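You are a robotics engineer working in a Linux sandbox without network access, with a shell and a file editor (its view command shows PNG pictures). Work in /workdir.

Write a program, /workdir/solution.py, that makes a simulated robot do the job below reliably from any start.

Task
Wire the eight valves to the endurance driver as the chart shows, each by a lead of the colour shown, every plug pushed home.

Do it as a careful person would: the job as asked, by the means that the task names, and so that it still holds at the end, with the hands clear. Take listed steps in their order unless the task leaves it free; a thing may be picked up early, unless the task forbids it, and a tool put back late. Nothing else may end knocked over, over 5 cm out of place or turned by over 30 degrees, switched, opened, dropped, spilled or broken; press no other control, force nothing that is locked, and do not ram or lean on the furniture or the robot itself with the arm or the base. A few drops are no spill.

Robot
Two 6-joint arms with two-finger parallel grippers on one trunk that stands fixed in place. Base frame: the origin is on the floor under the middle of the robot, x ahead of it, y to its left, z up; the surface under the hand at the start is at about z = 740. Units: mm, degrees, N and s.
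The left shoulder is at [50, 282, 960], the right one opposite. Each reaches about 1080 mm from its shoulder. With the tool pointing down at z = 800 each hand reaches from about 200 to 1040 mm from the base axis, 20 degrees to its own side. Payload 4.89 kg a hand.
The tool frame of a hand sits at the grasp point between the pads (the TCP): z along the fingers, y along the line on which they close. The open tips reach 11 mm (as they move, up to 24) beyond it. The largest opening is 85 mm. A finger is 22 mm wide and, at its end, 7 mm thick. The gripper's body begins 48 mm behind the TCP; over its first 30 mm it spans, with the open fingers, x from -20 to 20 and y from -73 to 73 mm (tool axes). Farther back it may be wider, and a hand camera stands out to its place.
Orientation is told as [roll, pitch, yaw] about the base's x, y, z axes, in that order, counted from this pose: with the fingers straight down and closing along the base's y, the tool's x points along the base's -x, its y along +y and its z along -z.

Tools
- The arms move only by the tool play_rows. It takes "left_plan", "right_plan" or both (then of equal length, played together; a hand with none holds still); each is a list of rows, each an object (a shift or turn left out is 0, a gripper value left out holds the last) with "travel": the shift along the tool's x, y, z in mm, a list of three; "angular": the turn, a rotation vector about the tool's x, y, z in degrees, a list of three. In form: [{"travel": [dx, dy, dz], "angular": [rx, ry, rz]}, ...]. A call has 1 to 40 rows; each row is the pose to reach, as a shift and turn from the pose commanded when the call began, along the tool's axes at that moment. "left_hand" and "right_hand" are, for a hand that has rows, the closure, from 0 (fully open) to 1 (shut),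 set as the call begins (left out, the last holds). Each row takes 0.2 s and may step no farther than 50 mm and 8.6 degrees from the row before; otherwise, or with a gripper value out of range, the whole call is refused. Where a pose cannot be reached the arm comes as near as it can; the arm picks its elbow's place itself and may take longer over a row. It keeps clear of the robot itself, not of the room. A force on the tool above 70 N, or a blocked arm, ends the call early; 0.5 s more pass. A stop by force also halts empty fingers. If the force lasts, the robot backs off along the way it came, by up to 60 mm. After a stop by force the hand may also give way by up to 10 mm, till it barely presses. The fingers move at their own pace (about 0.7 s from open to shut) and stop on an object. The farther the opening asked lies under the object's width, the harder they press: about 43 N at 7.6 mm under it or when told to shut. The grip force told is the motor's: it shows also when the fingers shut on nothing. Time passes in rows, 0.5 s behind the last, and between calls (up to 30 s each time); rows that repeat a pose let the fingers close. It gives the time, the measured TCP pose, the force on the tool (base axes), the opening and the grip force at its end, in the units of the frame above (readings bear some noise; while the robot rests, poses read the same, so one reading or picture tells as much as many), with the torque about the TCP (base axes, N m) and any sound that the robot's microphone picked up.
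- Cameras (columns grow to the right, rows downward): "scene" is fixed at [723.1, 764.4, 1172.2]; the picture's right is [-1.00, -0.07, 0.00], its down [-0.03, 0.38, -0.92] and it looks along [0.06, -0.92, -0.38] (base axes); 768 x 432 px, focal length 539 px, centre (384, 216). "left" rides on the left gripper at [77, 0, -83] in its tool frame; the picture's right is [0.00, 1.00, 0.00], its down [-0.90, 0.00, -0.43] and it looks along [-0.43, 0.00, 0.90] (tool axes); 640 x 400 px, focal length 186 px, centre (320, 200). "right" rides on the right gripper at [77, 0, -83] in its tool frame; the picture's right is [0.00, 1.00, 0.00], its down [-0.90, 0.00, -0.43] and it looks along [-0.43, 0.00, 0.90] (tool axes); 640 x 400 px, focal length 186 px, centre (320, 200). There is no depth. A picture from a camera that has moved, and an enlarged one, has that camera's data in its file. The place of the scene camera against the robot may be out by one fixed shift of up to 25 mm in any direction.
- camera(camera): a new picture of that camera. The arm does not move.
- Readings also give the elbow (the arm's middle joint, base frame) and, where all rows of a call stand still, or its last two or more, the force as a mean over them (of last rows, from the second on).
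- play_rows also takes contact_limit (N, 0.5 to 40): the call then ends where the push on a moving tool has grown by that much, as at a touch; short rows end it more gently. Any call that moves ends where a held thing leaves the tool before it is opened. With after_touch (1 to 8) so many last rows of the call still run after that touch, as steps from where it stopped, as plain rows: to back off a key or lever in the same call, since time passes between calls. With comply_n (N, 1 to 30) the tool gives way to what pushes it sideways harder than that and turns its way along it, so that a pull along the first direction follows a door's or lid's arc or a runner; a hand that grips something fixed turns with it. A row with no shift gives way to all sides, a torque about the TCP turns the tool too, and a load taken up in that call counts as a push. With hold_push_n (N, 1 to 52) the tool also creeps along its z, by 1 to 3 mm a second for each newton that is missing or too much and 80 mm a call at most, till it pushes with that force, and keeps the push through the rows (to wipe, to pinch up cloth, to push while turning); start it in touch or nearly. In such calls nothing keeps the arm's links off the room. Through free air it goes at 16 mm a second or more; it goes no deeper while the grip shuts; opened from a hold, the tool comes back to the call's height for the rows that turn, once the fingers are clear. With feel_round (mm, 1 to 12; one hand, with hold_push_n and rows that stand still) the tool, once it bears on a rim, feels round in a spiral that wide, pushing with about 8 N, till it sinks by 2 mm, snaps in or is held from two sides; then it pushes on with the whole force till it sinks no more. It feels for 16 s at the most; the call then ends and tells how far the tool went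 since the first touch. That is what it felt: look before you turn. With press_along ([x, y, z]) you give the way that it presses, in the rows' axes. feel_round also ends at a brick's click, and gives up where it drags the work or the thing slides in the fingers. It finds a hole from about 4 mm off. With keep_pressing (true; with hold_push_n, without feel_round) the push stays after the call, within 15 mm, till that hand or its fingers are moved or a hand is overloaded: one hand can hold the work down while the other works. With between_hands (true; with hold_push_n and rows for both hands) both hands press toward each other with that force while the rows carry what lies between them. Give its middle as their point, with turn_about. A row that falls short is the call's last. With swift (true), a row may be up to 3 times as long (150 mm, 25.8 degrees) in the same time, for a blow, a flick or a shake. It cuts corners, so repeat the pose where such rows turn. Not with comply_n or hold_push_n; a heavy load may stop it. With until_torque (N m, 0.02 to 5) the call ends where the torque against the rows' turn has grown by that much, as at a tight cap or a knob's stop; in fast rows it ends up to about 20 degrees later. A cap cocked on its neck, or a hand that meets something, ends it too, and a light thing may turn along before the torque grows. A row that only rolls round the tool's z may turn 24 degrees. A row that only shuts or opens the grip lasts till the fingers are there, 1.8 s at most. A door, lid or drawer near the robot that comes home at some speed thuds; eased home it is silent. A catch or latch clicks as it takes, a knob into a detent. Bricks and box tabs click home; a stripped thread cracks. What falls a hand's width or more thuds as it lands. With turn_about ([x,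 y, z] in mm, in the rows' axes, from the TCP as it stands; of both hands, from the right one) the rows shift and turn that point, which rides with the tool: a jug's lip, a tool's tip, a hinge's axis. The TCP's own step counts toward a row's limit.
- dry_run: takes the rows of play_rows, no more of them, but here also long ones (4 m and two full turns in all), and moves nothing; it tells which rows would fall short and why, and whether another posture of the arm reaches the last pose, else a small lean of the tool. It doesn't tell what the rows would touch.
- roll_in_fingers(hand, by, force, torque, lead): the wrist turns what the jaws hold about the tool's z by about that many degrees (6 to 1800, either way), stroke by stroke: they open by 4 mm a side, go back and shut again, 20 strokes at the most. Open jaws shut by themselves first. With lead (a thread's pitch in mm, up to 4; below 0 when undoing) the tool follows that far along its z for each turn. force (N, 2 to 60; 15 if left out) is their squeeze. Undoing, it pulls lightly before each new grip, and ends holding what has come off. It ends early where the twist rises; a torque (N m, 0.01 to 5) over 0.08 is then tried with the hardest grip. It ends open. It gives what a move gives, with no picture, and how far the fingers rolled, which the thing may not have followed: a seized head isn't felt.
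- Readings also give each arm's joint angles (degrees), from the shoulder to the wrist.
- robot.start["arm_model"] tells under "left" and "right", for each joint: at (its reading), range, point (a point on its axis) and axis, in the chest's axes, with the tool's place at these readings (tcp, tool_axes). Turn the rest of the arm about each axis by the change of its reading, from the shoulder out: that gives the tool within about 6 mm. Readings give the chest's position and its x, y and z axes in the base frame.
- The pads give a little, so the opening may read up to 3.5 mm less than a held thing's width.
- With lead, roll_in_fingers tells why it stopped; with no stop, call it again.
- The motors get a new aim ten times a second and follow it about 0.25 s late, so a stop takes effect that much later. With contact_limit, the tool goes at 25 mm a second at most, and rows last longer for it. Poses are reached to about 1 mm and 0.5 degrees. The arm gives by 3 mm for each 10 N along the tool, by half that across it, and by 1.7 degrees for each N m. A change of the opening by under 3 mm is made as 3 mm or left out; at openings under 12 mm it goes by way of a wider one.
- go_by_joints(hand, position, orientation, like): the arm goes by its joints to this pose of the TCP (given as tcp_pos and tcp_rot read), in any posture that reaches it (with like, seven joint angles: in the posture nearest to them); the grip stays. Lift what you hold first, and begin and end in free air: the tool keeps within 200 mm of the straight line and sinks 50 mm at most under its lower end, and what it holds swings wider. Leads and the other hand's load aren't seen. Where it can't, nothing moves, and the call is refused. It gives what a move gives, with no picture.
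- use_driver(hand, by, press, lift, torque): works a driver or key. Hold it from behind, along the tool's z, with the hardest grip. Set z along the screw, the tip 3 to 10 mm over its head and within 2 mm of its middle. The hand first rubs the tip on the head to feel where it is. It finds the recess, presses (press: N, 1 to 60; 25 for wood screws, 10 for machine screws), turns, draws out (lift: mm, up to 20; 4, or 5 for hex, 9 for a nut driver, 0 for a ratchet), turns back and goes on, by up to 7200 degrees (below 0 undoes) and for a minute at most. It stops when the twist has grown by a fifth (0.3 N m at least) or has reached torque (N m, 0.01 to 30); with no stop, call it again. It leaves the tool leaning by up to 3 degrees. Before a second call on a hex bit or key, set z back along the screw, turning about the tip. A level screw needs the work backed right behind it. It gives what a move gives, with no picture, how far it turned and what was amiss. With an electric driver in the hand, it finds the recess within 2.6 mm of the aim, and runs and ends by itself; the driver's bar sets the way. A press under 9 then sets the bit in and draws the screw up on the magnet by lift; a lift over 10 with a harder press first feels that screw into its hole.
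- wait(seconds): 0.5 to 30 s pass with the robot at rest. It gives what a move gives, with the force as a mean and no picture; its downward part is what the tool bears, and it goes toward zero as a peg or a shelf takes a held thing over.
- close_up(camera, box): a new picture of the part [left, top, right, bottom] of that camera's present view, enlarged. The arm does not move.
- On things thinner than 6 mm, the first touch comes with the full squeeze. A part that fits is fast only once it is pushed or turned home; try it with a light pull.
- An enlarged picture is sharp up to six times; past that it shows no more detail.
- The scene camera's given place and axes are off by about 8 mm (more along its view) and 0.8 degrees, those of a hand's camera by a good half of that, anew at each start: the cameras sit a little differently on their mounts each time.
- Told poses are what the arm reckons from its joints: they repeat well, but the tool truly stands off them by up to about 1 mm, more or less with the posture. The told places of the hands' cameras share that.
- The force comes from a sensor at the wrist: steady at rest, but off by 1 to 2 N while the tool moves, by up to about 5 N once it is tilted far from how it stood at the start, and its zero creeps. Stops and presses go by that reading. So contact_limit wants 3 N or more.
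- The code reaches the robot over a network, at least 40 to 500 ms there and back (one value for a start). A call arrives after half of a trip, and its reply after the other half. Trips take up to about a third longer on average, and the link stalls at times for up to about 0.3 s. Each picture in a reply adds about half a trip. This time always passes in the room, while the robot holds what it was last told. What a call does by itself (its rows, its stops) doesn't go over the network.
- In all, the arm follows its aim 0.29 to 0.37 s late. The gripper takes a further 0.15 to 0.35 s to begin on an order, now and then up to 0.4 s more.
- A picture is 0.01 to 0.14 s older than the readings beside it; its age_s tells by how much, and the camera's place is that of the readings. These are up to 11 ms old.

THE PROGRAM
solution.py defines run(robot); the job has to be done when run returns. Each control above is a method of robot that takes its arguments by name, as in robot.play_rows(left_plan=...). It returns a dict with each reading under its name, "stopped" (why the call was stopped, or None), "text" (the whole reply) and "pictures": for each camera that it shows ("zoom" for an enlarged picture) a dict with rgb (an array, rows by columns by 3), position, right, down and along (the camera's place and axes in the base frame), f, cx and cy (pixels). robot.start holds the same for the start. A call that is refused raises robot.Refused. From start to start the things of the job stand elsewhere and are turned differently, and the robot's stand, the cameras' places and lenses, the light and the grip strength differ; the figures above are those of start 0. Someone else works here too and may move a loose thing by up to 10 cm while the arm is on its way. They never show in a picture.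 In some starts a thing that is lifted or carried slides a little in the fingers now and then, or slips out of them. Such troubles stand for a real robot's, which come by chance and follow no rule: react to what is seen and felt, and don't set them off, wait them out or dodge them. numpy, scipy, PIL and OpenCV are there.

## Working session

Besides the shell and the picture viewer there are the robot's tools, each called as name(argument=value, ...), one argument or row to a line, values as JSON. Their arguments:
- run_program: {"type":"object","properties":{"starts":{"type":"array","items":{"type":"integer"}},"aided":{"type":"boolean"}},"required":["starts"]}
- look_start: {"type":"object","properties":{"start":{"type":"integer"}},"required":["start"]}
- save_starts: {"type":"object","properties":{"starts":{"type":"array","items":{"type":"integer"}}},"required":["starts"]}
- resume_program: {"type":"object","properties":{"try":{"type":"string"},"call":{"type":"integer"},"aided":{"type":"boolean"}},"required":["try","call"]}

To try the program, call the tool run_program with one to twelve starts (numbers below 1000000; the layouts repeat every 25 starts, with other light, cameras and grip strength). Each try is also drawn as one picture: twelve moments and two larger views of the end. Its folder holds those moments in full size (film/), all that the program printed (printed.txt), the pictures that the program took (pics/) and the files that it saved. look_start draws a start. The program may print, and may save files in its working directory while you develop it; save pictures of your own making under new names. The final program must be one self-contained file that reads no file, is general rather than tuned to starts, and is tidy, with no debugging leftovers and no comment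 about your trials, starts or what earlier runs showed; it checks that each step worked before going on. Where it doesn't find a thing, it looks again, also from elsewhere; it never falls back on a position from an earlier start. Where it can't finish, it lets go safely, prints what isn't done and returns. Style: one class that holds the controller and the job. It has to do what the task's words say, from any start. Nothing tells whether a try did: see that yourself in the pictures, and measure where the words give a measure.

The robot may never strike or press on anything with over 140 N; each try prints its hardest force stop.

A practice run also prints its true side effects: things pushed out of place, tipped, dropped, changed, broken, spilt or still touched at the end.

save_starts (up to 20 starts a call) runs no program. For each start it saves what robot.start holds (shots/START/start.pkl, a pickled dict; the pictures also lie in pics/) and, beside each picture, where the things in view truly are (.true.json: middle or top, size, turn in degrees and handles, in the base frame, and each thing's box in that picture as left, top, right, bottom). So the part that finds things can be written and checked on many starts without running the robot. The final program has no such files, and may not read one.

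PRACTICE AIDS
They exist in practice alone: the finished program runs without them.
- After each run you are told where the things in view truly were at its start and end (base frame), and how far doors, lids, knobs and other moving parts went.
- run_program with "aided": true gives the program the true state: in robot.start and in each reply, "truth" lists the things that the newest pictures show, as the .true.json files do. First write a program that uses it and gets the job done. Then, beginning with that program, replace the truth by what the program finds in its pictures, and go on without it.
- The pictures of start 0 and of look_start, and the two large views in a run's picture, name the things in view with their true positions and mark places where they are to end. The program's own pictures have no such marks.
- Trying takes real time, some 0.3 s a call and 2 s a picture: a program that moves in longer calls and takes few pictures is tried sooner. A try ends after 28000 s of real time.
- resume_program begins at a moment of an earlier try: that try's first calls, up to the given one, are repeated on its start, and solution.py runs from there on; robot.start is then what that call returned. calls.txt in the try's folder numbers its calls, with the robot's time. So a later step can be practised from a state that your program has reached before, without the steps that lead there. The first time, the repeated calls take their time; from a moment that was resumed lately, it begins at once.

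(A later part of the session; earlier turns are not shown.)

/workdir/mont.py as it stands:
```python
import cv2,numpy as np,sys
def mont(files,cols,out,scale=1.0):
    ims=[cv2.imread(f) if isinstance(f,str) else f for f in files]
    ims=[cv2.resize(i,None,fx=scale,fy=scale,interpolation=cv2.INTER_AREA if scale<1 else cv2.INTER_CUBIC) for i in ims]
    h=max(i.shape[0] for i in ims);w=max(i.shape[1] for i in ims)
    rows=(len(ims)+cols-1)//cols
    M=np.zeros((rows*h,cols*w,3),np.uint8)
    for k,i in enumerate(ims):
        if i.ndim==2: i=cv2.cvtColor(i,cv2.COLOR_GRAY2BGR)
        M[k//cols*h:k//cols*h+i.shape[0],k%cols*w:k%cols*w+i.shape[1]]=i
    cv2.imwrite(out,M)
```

run_program(
  starts=[3016,3007,3023,3002,3018,3010,3000,3004,3005,3009,3013,3021],
)

```text
start 3016: the program ran to its end; ended at 1158 s after 606 calls; force stops 0; side effects: none; picture: runs/027_start3016/film.png
truly, at the start (base frame, mm): yellow test lead middle [983.0, 422.0, 743.0]; yellow plug middle [881.0, 456.0, 747.0], turned -96.0 degrees; yellow plug middle [876.0, 408.0, 747.0], turned -96.0 degrees; blue test lead middle [996.0, 279.0, 744.0]; blue plug middle [903.0, 292.0, 747.0], turned -105.0 degrees; blue plug middle [891.0, 245.0, 747.0], turned -105.0 degrees; blue test lead middle [897.0, 132.0, 743.0]; blue plug middle [797.0, 172.0, 747.0], turned -98.0 degrees; blue plug middle [790.0, 124.0, 747.0], turned -98.0 degrees; yellow test lead middle [926.0, 254.0, 743.0]; yellow plug middle [822.0, 291.0, 747.0], turned -93.0 degrees; yellow plug middle [820.0, 243.0, 747.0], turned -93.0 degrees; blue test lead middle [938.0, -56.0, 743.0]; blue plug middle [854.0, -7.0, 747.0], turned -124.0 degrees; blue plug middle [827.0, -46.0, 747.0],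 turned -124.0 degrees; yellow test lead middle [925.0, 52.0, 743.0]
truly, at the end (base frame, mm): yellow test lead middle [746.0, -6.0, 818.0]; yellow plug middle [710.0, 64.0, 807.0], turned 144.0 degrees; yellow plug middle [710.0, -76.0, 821.0], turned 8.0 degrees; blue test lead middle [737.0, 313.0, 846.0]; blue plug middle [710.0, 434.0, 821.0], turned 137.0 degrees; blue plug middle [710.0, 190.0, 807.0], turned 78.0 degrees; blue test lead middle [750.0, 227.0, 820.0]; blue plug middle [710.0, 296.0, 821.0], turned 176.0 degrees; blue plug middle [710.0, 157.0, 807.0], turned 16.0 degrees; yellow test lead middle [670.0, 235.0, 849.0]; yellow plug middle [710.0, 126.0, 807.0], turned 23.0 degrees; yellow plug middle [710.0, 342.0, 821.0], turned -170.0 degrees; blue test lead middle [741.0, -17.0, 837.0]; blue plug middle [710.0, 94.0, 807.0], turned 149.0 degrees; blue plug middle [710.0, -122.0, 821.0], turned 45.0 degrees; yellow test lead middle [750.0, 310.0, 832.0]
Setback: the plug sits badly in the fingers
Setback: the plug sits badly in the fingers
All eight valves are wired.

start 3007: the program ran to its end; ended at 1109 s after 604 calls; force stops 0; side effects: none; picture: runs/027_start3007/film.png
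truly, at the start (base frame, mm): yellow test lead middle [995.0, 356.0, 744.0]; yellow plug middle [900.0, 410.0, 747.0], turned -111.0 degrees; yellow plug middle [891.0, 371.0, 747.0], turned -110.0 degrees; blue test lead middle [965.0, 336.0, 745.0]; blue plug middle [866.0, 336.0, 748.0], turned 82.0 degrees; blue plug middle [865.0, 298.0, 747.0], turned 114.0 degrees; blue test lead middle [942.0, 107.0, 743.0]; blue plug middle [836.0, 129.0, 747.0], turned -89.0 degrees; blue plug middle [837.0, 81.0, 747.0], turned -89.0 degrees; yellow test lead middle [911.0, 176.0, 743.0]; yellow plug middle [815.0, 225.0, 747.0], turned -104.0 degrees; yellow plug middle [803.0, 178.0, 747.0], turned -104.0 degrees; blue test lead middle [947.0, -88.0, 759.0]; blue plug middle [840.0, -77.0, 747.0], turned 62.0 degrees; blue plug middle [851.0, -115.0, 747.0], turned 139.0 degrees; yellow test lead middle [946.0, -34.0, 743.0]
truly, at the end (base frame, mm): yellow test lead middle [743.0, -56.0, 815.0]; yellow plug middle [710.0, 13.0, 807.0], turned 147.0 degrees; yellow plug middle [710.0, -126.0, 821.0], turned 2.0 degrees; blue test lead middle [726.0, 265.0, 882.0]; blue plug middle [710.0, 384.0, 821.0], turned -118.0 degrees; blue plug middle [710.0, 140.0, 807.0], turned -75.0 degrees; blue test lead middle [751.0, -140.0, 831.0]; blue plug middle [710.0, -52.0, 807.0], turned 160.0 degrees; blue plug middle [710.0, -218.0, 821.0], turned 3.0 degrees; yellow test lead middle [738.0, -138.0, 875.0]; yellow plug middle [710.0, -20.0, 807.0], turned -144.0 degrees; yellow plug middle [710.0, -264.0, 821.0], turned -78.0 degrees; blue test lead middle [734.0, -63.0, 836.0]; blue plug middle [710.0, 44.0, 807.0], turned 81.0 degrees; blue plug middle [710.0, -172.0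, 821.0], turned 84.0 degrees; yellow test lead middle [746.0, 185.0, 838.0]
Setback: the lead slipped out of the fingers
Setback: the lead is no longer there
Setback: a finger landed on something
All eight valves are wired.

start 3023: the program ran to its end; ended at 1040 s after 594 calls; force stops 0; side effects: none; picture: runs/027_start3023/film.png
truly, at the start (base frame, mm): yellow test lead middle [1000.0, 354.0, 743.0]; yellow plug middle [892.0, 366.0, 747.0], turned -84.0 degrees; yellow plug middle [898.0, 318.0, 747.0], turned -84.0 degrees; blue test lead middle [960.0, 216.0, 743.0]; blue plug middle [862.0, 261.0, 747.0], turned -101.0 degrees; blue plug middle [852.0, 214.0, 747.0], turned -102.0 degrees; blue test lead middle [898.0, 53.0, 743.0]; blue plug middle [792.0, 72.0, 747.0], turned -87.0 degrees; blue plug middle [794.0, 24.0, 747.0], turned -87.0 degrees; yellow test lead middle [955.0, 144.0, 760.0]; yellow plug middle [905.0, 162.0, 747.0], turned -105.0 degrees; yellow plug middle [893.0, 115.0, 747.0], turned -105.0 degrees; blue test lead middle [996.0, -151.0, 743.0]; blue plug middle [912.0, -83.0, 747.0], turned -116.0 degrees; blue plug middle [891.0, -126.0, 747.0], turned -116.0 degrees; yellow test lead middle [895.0, -45.0, 743.0]
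truly, at the end (base frame, mm): yellow test lead middle [745.0, -106.0, 819.0]; yellow plug middle [710.0, -37.0, 807.0], turned 145.0 degrees; yellow plug middle [710.0, -176.0, 821.0], turned 9.0 degrees; blue test lead middle [745.0, 128.0, 815.0]; blue plug middle [710.0, 196.0, 821.0], turned 165.0 degrees; blue plug middle [710.0, 57.0, 807.0], turned 23.0 degrees; blue test lead middle [748.0, -115.0, 841.0]; blue plug middle [710.0, -7.0, 807.0], turned 164.0 degrees; blue plug middle [710.0, -222.0, 821.0], turned 10.0 degrees; yellow test lead middle [731.0, 238.0, 844.0]; yellow plug middle [710.0, 288.0, 821.0], turned 139.0 degrees; yellow plug middle [710.0, 123.0, 807.0], turned 7.0 degrees; blue test lead middle [741.0, 215.0, 845.0]; blue plug middle [710.0, 334.0, 821.0], turned 179.0 degrees; blue plug middle [710.0, 90.0, 807.0], turned 19.0 degrees; yellow test lead middle [745.0, -192.0, 855.0]
Setback: the lead is no longer there
All eight valves are wired.

start 3002: the program ran to its end; ended at 1231 s after 548 calls; force stops 0; side effects: none; picture: runs/027_start3002/film.png
truly, at the start (base frame, mm): yellow test lead middle [970.0, 272.0, 743.0]; yellow plug middle [863.0, 260.0, 747.0], turned -70.0 degrees; yellow plug middle [879.0, 214.0, 747.0], turned -70.0 degrees; blue test lead middle [959.0, 193.0, 743.0]; blue plug middle [859.0, 154.0, 747.0], turned -56.0 degrees; blue plug middle [886.0, 114.0, 747.0], turned -56.0 degrees; blue test lead middle [898.0, -66.0, 743.0]; blue plug middle [799.0, -24.0, 747.0], turned -100.0 degrees; blue plug middle [791.0, -71.0, 747.0], turned -100.0 degrees; yellow test lead middle [960.0, 97.0, 743.0]; yellow plug middle [861.0, 55.0, 747.0], turned -54.0 degrees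; yellow plug middle [889.0, 16.0, 747.0], turned -54.0 degrees; blue test lead middle [991.0, -225.0, 745.0]; blue plug middle [895.0, -197.0, 747.0], turned -91.0 degrees; blue plug middle [894.0, -245.0, 747.0], turned -90.0 degrees; yellow test lead middle [972.0, -153.0, 743.0]
truly, at the end (base frame, mm): yellow test lead middle [751.0, 105.0, 831.0]; yellow plug middle [710.0, 188.0, 821.0], turned 155.0 degrees; yellow plug middle [710.0, 22.0, 807.0], turned 23.0 degrees; blue test lead middle [740.0, 111.0, 845.0]; blue plug middle [710.0, 234.0, 821.0], turned 163.0 degrees; blue plug middle [710.0, -10.0, 807.0], turned 25.0 degrees; blue test lead middle [745.0, -214.0, 837.0]; blue plug middle [710.0, -106.0, 807.0], turned 165.0 degrees; blue plug middle [710.0, -322.0, 821.0], turned 14.0 degrees; yellow test lead middle [741.0, -294.0, 846.0]; yellow plug middle [710.0, -170.0, 807.0], turned 141.0 degrees; yellow plug middle [710.0, -414.0, 821.0], turned 11.0 degrees; blue test lead middle [753.0, -284.0, 826.0]; blue plug middle [710.0, -202.0, 807.0], turned 117.0 degrees; blue plug middle [710.0, -368.0, 821.0], turned 41.0 degrees; yellow test lead middle [743.0, 39.0, 836.0]
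All eight valves are wired.

start 3018: the program ran to its end; ended at 1140 s after 569 calls; force stops 0; side effects: none; picture: runs/027_start3018/film.png
truly, at the start (base frame, mm): yellow test lead middle [997.0, 303.0, 743.0]; yellow plug middle [896.0, 344.0, 747.0], turned -99.0 degrees; yellow plug middle [889.0, 296.0, 747.0], turned -99.0 degrees; blue test lead middle [916.0, 230.0, 744.0]; blue plug middle [818.0, 280.0, 747.0], turned -103.0 degrees; blue plug middle [811.0, 233.0, 747.0], turned -105.0 degrees; blue test lead middle [937.0, 52.0, 743.0]; blue plug middle [831.0, 68.0, 747.0], turned -86.0 degrees; blue plug middle [835.0, 20.0, 747.0], turned -86.0 degrees; yellow test lead middle [952.0, 168.0, 745.0]; yellow plug middle [846.0, 177.0, 747.0], turned -80.0 degrees; yellow plug middle [849.0, 130.0, 747.0], turned -85.0 degrees; blue test lead middle [957.0, -123.0, 743.0]; blue plug middle [851.0, -106.0, 747.0], turned -86.0 degrees; blue plug middle [854.0, -154.0, 747.0], turned -86.0 degrees; yellow test lead middle [958.0, -24.0, 743.0]
truly, at the end (base frame, mm): yellow test lead middle [747.0, -107.0, 818.0]; yellow plug middle [710.0, -37.0, 807.0], turned 144.0 degrees; yellow plug middle [710.0, -176.0, 821.0], turned 7.0 degrees; blue test lead middle [746.0, -119.0, 838.0]; blue plug middle [710.0, -7.0, 807.0], turned 162.0 degrees; blue plug middle [710.0, -222.0, 821.0], turned -1.0 degrees; blue test lead middle [741.0, 215.0, 846.0]; blue plug middle [710.0, 334.0, 821.0], turned 176.0 degrees; blue plug middle [710.0, 90.0, 807.0], turned 13.0 degrees; yellow test lead middle [745.0, 134.0, 836.0]; yellow plug middle [710.0, 242.0, 821.0], turned 168.0 degrees; yellow plug middle [710.0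, 26.0, 807.0], turned 17.0 degrees; blue test lead middle [753.0, 132.0, 820.0]; blue plug middle [710.0, 196.0, 821.0], turned 176.0 degrees; blue plug middle [710.0, 58.0, 807.0], turned 15.0 degrees; yellow test lead middle [742.0, -191.0, 846.0]
Setback: the lead slipped out of the fingers
All eight valves are wired.

start 3010: the program ran to its end; ended at 1057 s after 562 calls; force stops 0; side effects: none; picture: runs/027_start3010/film.png
truly, at the start (base frame, mm): yellow test lead middle [985.0, 404.0, 743.0]; yellow plug middle [878.0, 424.0, 747.0], turned -88.0 degrees; yellow plug middle [880.0, 376.0, 747.0], turned -88.0 degrees; blue test lead middle [950.0, 240.0, 744.0]; blue plug middle [871.0, 316.0, 747.0], turned -124.0 degrees; blue plug middle [852.0, 278.0, 747.0], turned -125.0 degrees; blue test lead middle [931.0, 111.0, 743.0]; blue plug middle [827.0, 138.0, 747.0], turned -92.0 degrees; blue plug middle [826.0, 91.0, 747.0], turned -92.0 degrees; yellow test lead middle [921.0, 233.0, 746.0]; yellow plug middle [822.0, 242.0, 748.0], turned 76.0 degrees; yellow plug middle [822.0, 197.0, 747.0], turned 116.0 degrees; blue test lead middle [976.0, -108.0, 743.0]; blue plug middle [881.0, -56.0, 747.0], turned -105.0 degrees; blue plug middle [869.0, -102.0, 747.0], turned -105.0 degrees; yellow test lead middle [910.0, -27.0, 743.0]
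truly, at the end (base frame, mm): yellow test lead middle [746.0, -56.0, 819.0]; yellow plug middle [710.0, 13.0, 807.0], turned 145.0 degrees; yellow plug middle [710.0, -126.0, 821.0], turned 8.0 degrees; blue test lead middle [741.0, 262.0, 851.0]; blue plug middle [710.0, 140.0, 807.0], turned -166.0 degrees; blue plug middle [710.0, 384.0, 821.0], turned -12.0 degrees; blue test lead middle [745.0, -68.0, 840.0]; blue plug middle [710.0, 44.0, 807.0], turned 156.0 degrees; blue plug middle [710.0, -172.0, 821.0], turned 2.0 degrees; yellow test lead middle [739.0, -145.0, 848.0]; yellow plug middle [710.0, -264.0, 821.0], turned 175.0 degrees; yellow plug middle [710.0, -20.0, 807.0], turned -30.0 degrees; blue test lead middle [754.0, -136.0, 833.0]; blue plug middle [710.0, -52.0, 807.0], turned 165.0 degrees; blue plug middle [710.0, -218.0, 821.0], turned 8.0 degrees; yellow test lead middle [744.0, 184.0, 838.0]
All eight valves are wired.

start 3000: the program ran to its end; ended at 1055 s after 575 calls; force stops 0; side effects: none; picture: runs/027_start3000/film.png
truly, at the start (base frame, mm): yellow test lead middle [1026.0, 246.0, 743.0]; yellow plug middle [924.0, 284.0, 747.0], turned -98.0 degrees; yellow plug middle [918.0, 237.0, 747.0], turned -98.0 degrees; blue test lead middle [1008.0, 135.0, 743.0]; blue plug middle [913.0, 186.0, 747.0], turned -105.0 degrees; blue plug middle [901.0, 138.0, 747.0], turned -106.0 degrees; blue test lead middle [933.0, -13.0, 743.0]; blue plug middle [831.0, 20.0, 747.0], turned -95.0 degrees; blue plug middle [827.0, -28.0, 747.0], turned -95.0 degrees; yellow test lead middle [931.0, 101.0, 744.0]; yellow plug middle [825.0, 102.0, 747.0], turned -78.0 degrees; yellow plug middle [830.0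, 64.0, 747.0], turned -80.0 degrees; blue test lead middle [933.0, -198.0, 743.0]; blue plug middle [836.0, -151.0, 747.0], turned -103.0 degrees; blue plug middle [825.0, -198.0, 747.0], turned -103.0 degrees; yellow test lead middle [937.0, -104.0, 743.0]
truly, at the end (base frame, mm): yellow test lead middle [752.0, 155.0, 832.0]; yellow plug middle [710.0, 238.0, 821.0], turned 161.0 degrees; yellow plug middle [710.0, 72.0, 807.0], turned 19.0 degrees; blue test lead middle [746.0, -169.0, 840.0]; blue plug middle [710.0, -57.0, 807.0], turned 154.0 degrees; blue plug middle [710.0, -272.0, 821.0], turned -1.0 degrees; blue test lead middle [755.0, -235.0, 837.0]; blue plug middle [710.0, -152.0, 807.0], turned 160.0 degrees; blue plug middle [710.0, -318.0, 821.0], turned 12.0 degrees; yellow test lead middle [733.0, -238.0, 879.0]; yellow plug middle [710.0, -120.0, 807.0], turned -133.0 degrees; yellow plug middle [710.0, -364.0, 821.0], turned -83.0 degrees; blue test lead middle [739.0, 164.0, 847.0]; blue plug middle [710.0, 284.0, 821.0], turned 177.0 degrees; blue plug middle [710.0, 40.0, 807.0], turned 25.0 degrees; yellow test lead middle [746.0, 88.0, 842.0]
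All eight valves are wired.

start 3004: the program ran to its end; ended at 1125 s after 600 calls; force stops 0; side effects: none; picture: runs/027_start3004/film.png
truly, at the start (base frame, mm): yellow test lead middle [965.0, 302.0, 743.0]; yellow plug middle [867.0, 348.0, 747.0], turned -102.0 degrees; yellow plug middle [857.0, 301.0, 747.0], turned -102.0 degrees; blue test lead middle [1003.0, 184.0, 743.0]; blue plug middle [921.0, 254.0, 747.0], turned -118.0 degrees; blue plug middle [899.0, 211.0, 747.0], turned -118.0 degrees; blue test lead middle [973.0, 77.0, 743.0]; blue plug middle [865.0, 76.0, 747.0], turned -77.0 degrees; blue plug middle [876.0, 29.0, 747.0], turned -77.0 degrees; yellow test lead middle [917.0, 198.0, 744.0]; yellow plug middle [812.0, 205.0, 747.0], turned -79.0 degrees; yellow plug middle [821.0, 158.0, 747.0], turned -80.0 degrees; blue test lead middle [966.0, -160.0, 745.0]; blue plug middle [874.0, -104.0, 747.0], turned -107.0 degrees; blue plug middle [858.0, -150.0, 747.0], turned -105.0 degrees; yellow test lead middle [900.0, -109.0, 743.0]
truly, at the end (base frame, mm): yellow test lead middle [745.0, -106.0, 818.0]; yellow plug middle [710.0, -37.0, 807.0], turned 145.0 degrees; yellow plug middle [710.0, -176.0, 821.0], turned 8.0 degrees; blue test lead middle [678.0, 212.0, 856.0]; blue plug middle [710.0, 90.0, 807.0], turned 40.0 degrees; blue plug middle [710.0, 334.0, 821.0], turned -157.0 degrees; blue test lead middle [744.0, -119.0, 838.0]; blue plug middle [710.0, -7.0, 807.0], turned 150.0 degrees; blue plug middle [710.0, -222.0, 821.0], turned 9.0 degrees; yellow test lead middle [742.0, 131.0, 830.0]; yellow plug middle [709.0, 242.0, 821.0], turned 136.0 degrees; yellow plug middle [710.0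, 26.0, 807.0], turned 52.0 degrees; blue test lead middle [753.0, -186.0, 833.0]; blue plug middle [710.0, -102.0, 807.0], turned 163.0 degrees; blue plug middle [710.0, -268.0, 821.0], turned 11.0 degrees; yellow test lead middle [740.0, -194.0, 847.0]
Setback: the plug sits badly in the fingers
All eight valves are wired.

start 3005: the program ran to its end; ended at 1162 s after 563 calls; force stops 0; side effects: none; picture: runs/027_start3005/film.png
truly, at the start (base frame, mm): yellow test lead middle [961.0, 249.0, 743.0]; yellow plug middle [866.0, 300.0, 747.0], turned -106.0 degrees; yellow plug middle [853.0, 254.0, 747.0], turned -106.0 degrees; blue test lead middle [924.0, 176.0, 743.0]; blue plug middle [823.0, 213.0, 747.0], turned -97.0 degrees; blue plug middle [817.0, 165.0, 747.0], turned -97.0 degrees; blue test lead middle [926.0, 33.0, 743.0]; blue plug middle [818.0, 37.0, 747.0], turned -79.0 degrees; blue plug middle [827.0, -10.0, 747.0], turned -79.0 degrees; yellow test lead middle [933.0, 107.0, 743.0]; yellow plug middle [826.0, 123.0, 747.0], turned -86.0 degrees; yellow plug middle [830.0, 75.0, 747.0], turned -86.0 degrees; blue test lead middle [933.0, -203.0, 744.0]; blue plug middle [835.0, -153.0, 747.0], turned -103.0 degrees; blue plug middle [827.0, -200.0, 747.0], turned -104.0 degrees; yellow test lead middle [918.0, -91.0, 743.0]
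truly, at the end (base frame, mm): yellow test lead middle [748.0, -156.0, 820.0]; yellow plug middle [710.0, -87.0, 807.0], turned 143.0 degrees; yellow plug middle [710.0, -226.0, 821.0], turned 7.0 degrees; blue test lead middle [751.0, 78.0, 823.0]; blue plug middle [710.0, 146.0, 821.0], turned 170.0 degrees; blue plug middle [710.0, 8.0, 807.0], turned 20.0 degrees; blue test lead middle [754.0, -235.0, 834.0]; blue plug middle [710.0, -152.0, 807.0], turned 163.0 degrees; blue plug middle [710.0, -318.0, 821.0], turned 10.0 degrees; yellow test lead middle [740.0, -244.0, 849.0]; yellow plug middle [710.0, -120.0, 807.0], turned 149.0 degrees; yellow plug middle [710.0, -364.0, 821.0], turned 6.0 degrees; blue test lead middle [740.0, 165.0, 850.0]; blue plug middle [710.0, 40.0, 807.0], turned -154.0 degrees; blue plug middle [710.0, 284.0, 821.0], turned 1.0 degrees; yellow test lead middle [754.0, 155.0, 835.0]
All eight valves are wired.

start 3009: the program ran to its end; ended at 1185 s after 552 calls; force stops 0; side effects: none; picture: runs/027_start3009/film.png
truly, at the start (base frame, mm): yellow test lead middle [931.0, 370.0, 743.0]; yellow plug middle [824.0, 384.0, 747.0], turned -85.0 degrees; yellow plug middle [828.0, 337.0, 747.0], turned -85.0 degrees; blue test lead middle [975.0, 216.0, 743.0]; blue plug middle [875.0, 255.0, 747.0], turned -98.0 degrees; blue plug middle [868.0, 207.0, 747.0], turned -98.0 degrees; blue test lead middle [921.0, 31.0, 743.0]; blue plug middle [823.0, 76.0, 747.0], turned -102.0 degrees; blue plug middle [814.0, 29.0, 747.0], turned -102.0 degrees; yellow test lead middle [978.0, 141.0, 743.0]; yellow plug middle [873.0, 160.0, 747.0], turned -90.0 degrees; yellow plug middle [873.0, 112.0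, 747.0], turned -90.0 degrees; blue test lead middle [927.0, -115.0, 743.0]; blue plug middle [820.0, -98.0, 747.0], turned -86.0 degrees; blue plug middle [823.0, -146.0, 747.0], turned -86.0 degrees; yellow test lead middle [932.0, -46.0, 743.0]
truly, at the end (base frame, mm): yellow test lead middle [745.0, -108.0, 817.0]; yellow plug middle [710.0, -38.0, 808.0], turned 150.0 degrees; yellow plug middle [710.0, -176.0, 821.0], turned 4.0 degrees; blue test lead middle [752.0, -190.0, 833.0]; blue plug middle [710.0, -102.0, 807.0], turned 153.0 degrees; blue plug middle [710.0, -268.0, 821.0], turned 4.0 degrees; blue test lead middle [740.0, 214.0, 847.0]; blue plug middle [710.0, 334.0, 821.0], turned 177.0 degrees; blue plug middle [710.0, 90.0, 807.0], turned 27.0 degrees; yellow test lead middle [751.0, 206.0, 830.0]; yellow plug middle [710.0, 288.0, 821.0], turned 150.0 degrees; yellow plug middle [710.0, 122.0, 807.0], turned 39.0 degrees; blue test lead middle [747.0, -113.0, 841.0]; blue plug middle [710.0, -6.0, 807.0], turned 162.0 degrees; blue plug middle [710.0, -222.0, 821.0], turned 9.0 degrees; yellow test lead middle [745.0, 135.0, 836.0]
All eight valves are wired.

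start 3013: the program ran to its end; ended at 1206 s after 599 calls; force stops 0; side effects: none; picture: runs/027_start3013/film.png
truly, at the start (base frame, mm): yellow test lead middle [932.0, 385.0, 743.0]; yellow plug middle [824.0, 394.0, 747.0], turned -82.0 degrees; yellow plug middle [831.0, 347.0, 747.0], turned -82.0 degrees; blue test lead middle [967.0, 249.0, 743.0]; blue plug middle [860.0, 257.0, 747.0], turned -81.0 degrees; blue plug middle [868.0, 210.0, 747.0], turned -81.0 degrees; blue test lead middle [915.0, 61.0, 745.0]; blue plug middle [808.0, 86.0, 747.0], turned -92.0 degrees; blue plug middle [814.0, 41.0, 747.0], turned -92.0 degrees; yellow test lead middle [933.0, 140.0, 743.0]; yellow plug middle [829.0, 170.0, 747.0], turned -94.0 degrees; yellow plug middle [826.0, 123.0, 747.0], turned -94.0 degrees; blue test lead middle [1004.0, -101.0, 743.0]; blue plug middle [897.0, -87.0, 747.0], turned -85.0 degrees; blue plug middle [902.0, -134.0, 747.0], turned -85.0 degrees; yellow test lead middle [901.0, -1.0, 744.0]
truly, at the end (base frame, mm): yellow test lead middle [744.0, -107.0, 815.0]; yellow plug middle [710.0, -37.0, 807.0], turned 147.0 degrees; yellow plug middle [710.0, -176.0, 821.0], turned 7.0 degrees; blue test lead middle [752.0, -190.0, 832.0]; blue plug middle [710.0, -102.0, 807.0], turned 151.0 degrees; blue plug middle [710.0, -268.0, 821.0], turned 6.0 degrees; blue test lead middle [746.0, -118.0, 839.0]; blue plug middle [710.0, -6.0, 807.0], turned 157.0 degrees; blue plug middle [710.0, -222.0, 821.0], turned 2.0 degrees; yellow test lead middle [752.0, 205.0, 831.0]; yellow plug middle [710.0, 288.0, 821.0], turned 165.0 degrees; yellow plug middle [710.0, 123.0, 807.0], turned 19.0 degrees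; blue test lead middle [739.0, 212.0, 846.0]; blue plug middle [710.0, 334.0, 821.0], turned 145.0 degrees; blue plug middle [710.0, 90.0, 807.0], turned 20.0 degrees; yellow test lead middle [745.0, 140.0, 835.0]
Setback: the lead slipped out of the fingers
All eight valves are wired.

start 3021: the program ran to its end; ended at 1097 s after 573 calls; force stops 0; side effects: none; picture: runs/027_start3021/film.png
truly, at the start (base frame, mm): yellow test lead middle [1016.0, 291.0, 743.0]; yellow plug middle [920.0, 339.0, 747.0], turned -104.0 degrees; yellow plug middle [908.0, 293.0, 747.0], turned -104.0 degrees; blue test lead middle [1032.0, 211.0, 743.0]; blue plug middle [936.0, 242.0, 747.0], turned -109.0 degrees; blue plug middle [921.0, 197.0, 747.0], turned -109.0 degrees; blue test lead middle [961.0, 22.0, 743.0]; blue plug middle [865.0, 71.0, 747.0], turned -104.0 degrees; blue plug middle [853.0, 24.0, 747.0], turned -104.0 degrees; yellow test lead middle [950.0, 143.0, 743.0]; yellow plug middle [845.0, 165.0, 747.0], turned -90.0 degrees; yellow plug middle [845.0, 117.0, 747.0], turned -90.0 degrees; blue test lead middle [987.0, -128.0, 743.0]; blue plug middle [885.0, -109.0, 747.0], turned -90.0 degrees; blue plug middle [885.0, -157.0, 747.0], turned -90.0 degrees; yellow test lead middle [911.0, -106.0, 744.0]
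truly, at the end (base frame, mm): yellow test lead middle [752.0, 206.0, 831.0]; yellow plug middle [710.0, 288.0, 821.0], turned 160.0 degrees; yellow plug middle [710.0, 123.0, 807.0], turned 16.0 degrees; blue test lead middle [741.0, -116.0, 836.0]; blue plug middle [710.0, -6.0, 807.0], turned 142.0 degrees; blue plug middle [710.0, -222.0, 821.0], turned 45.0 degrees; blue test lead middle [751.0, -191.0, 830.0]; blue plug middle [710.0, -102.0, 807.0], turned 162.0 degrees; blue plug middle [710.0, -268.0, 821.0], turned 5.0 degrees; yellow test lead middle [744.0, -106.0, 816.0]; yellow plug middle [710.0, -37.0, 807.0], turned 138.0 degrees; yellow plug middle [710.0, -176.0, 821.0], turned 5.0 degrees; blue test lead middle [742.0, 216.0, 844.0]; blue plug middle [710.0, 334.0, 821.0], turned 168.0 degrees; blue plug middle [710.0, 90.0, 807.0], turned 47.0 degrees; yellow test lead middle [742.0, -195.0, 841.0]
All eight valves are wired.
```

```bash
cd /workdir; grep -E "TROUBLE|SHORT|GUARD|SOUND|np.False_" runs/027_*/log.txt | cut -c9-220; cat ends.py; python ends.py 027
```

```text
_start3004/log.txt:[881 c474 s0] TROUBLE Trouble('the plug sits badly in the fingers') [14.4, 14.4]
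_start3007/log.txt:[400 c222 s0] SOUND ['heard: thud']
_start3007/log.txt:[400 c222 s0] TROUBLE Trouble('the lead slipped out of the fingers') [0.0, 0.0]
_start3007/log.txt:[798 c435 s0] TROUBLE Trouble('the lead is no longer there') [60.0, 0.0]
_start3007/log.txt:[967 c529 s0] TROUBLE Trouble('a finger landed on something') [22.0, 0.0]
_start3013/log.txt:[678 c338 s0] TROUBLE Trouble('the lead slipped out of the fingers') [13.9, 0.0]
_start3016/log.txt:[1052 c542 s0] TROUBLE Trouble('the plug sits badly in the fingers') [14.8, 14.5]
_start3016/log.txt:[1077 c562 s0] TROUBLE Trouble('the plug sits badly in the fingers') [14.8, 14.5]
_start3018/log.txt:[920 c458 s0] TROUBLE Trouble('the lead slipped out of the fingers') [14.0, 0.0]
_start3023/log.txt:[886 c507 s0] TROUBLE Trouble('the lead is no longer there') [0.0, 60.5]
import sys,glob,cv2,numpy as np
from mont import mont
runs=sorted(glob.glob(f'runs/{sys.argv[1]}_start*'))
ims=[]
for r in runs:
    fs=sorted(glob.glob(r+'/pics/*_zoom.png'),key=lambda f:int(f.split('/')[-1].split('_')[0]))[-2:]
    if not fs: continue
    im=np.hstack([cv2.resize(cv2.imread(f),(640,400))[::-1,::-1][70:330] for f in fs]); im=np.ascontiguousarray(im)
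    cv2.putText(im,r[5:],(5,20),0,0.7,(255,0,255),2); ims.append(im)
mont(ims[:6],1,'v/a.png'); 
if ims[6:]: mont(ims[6:],1,'v/b.png')
```

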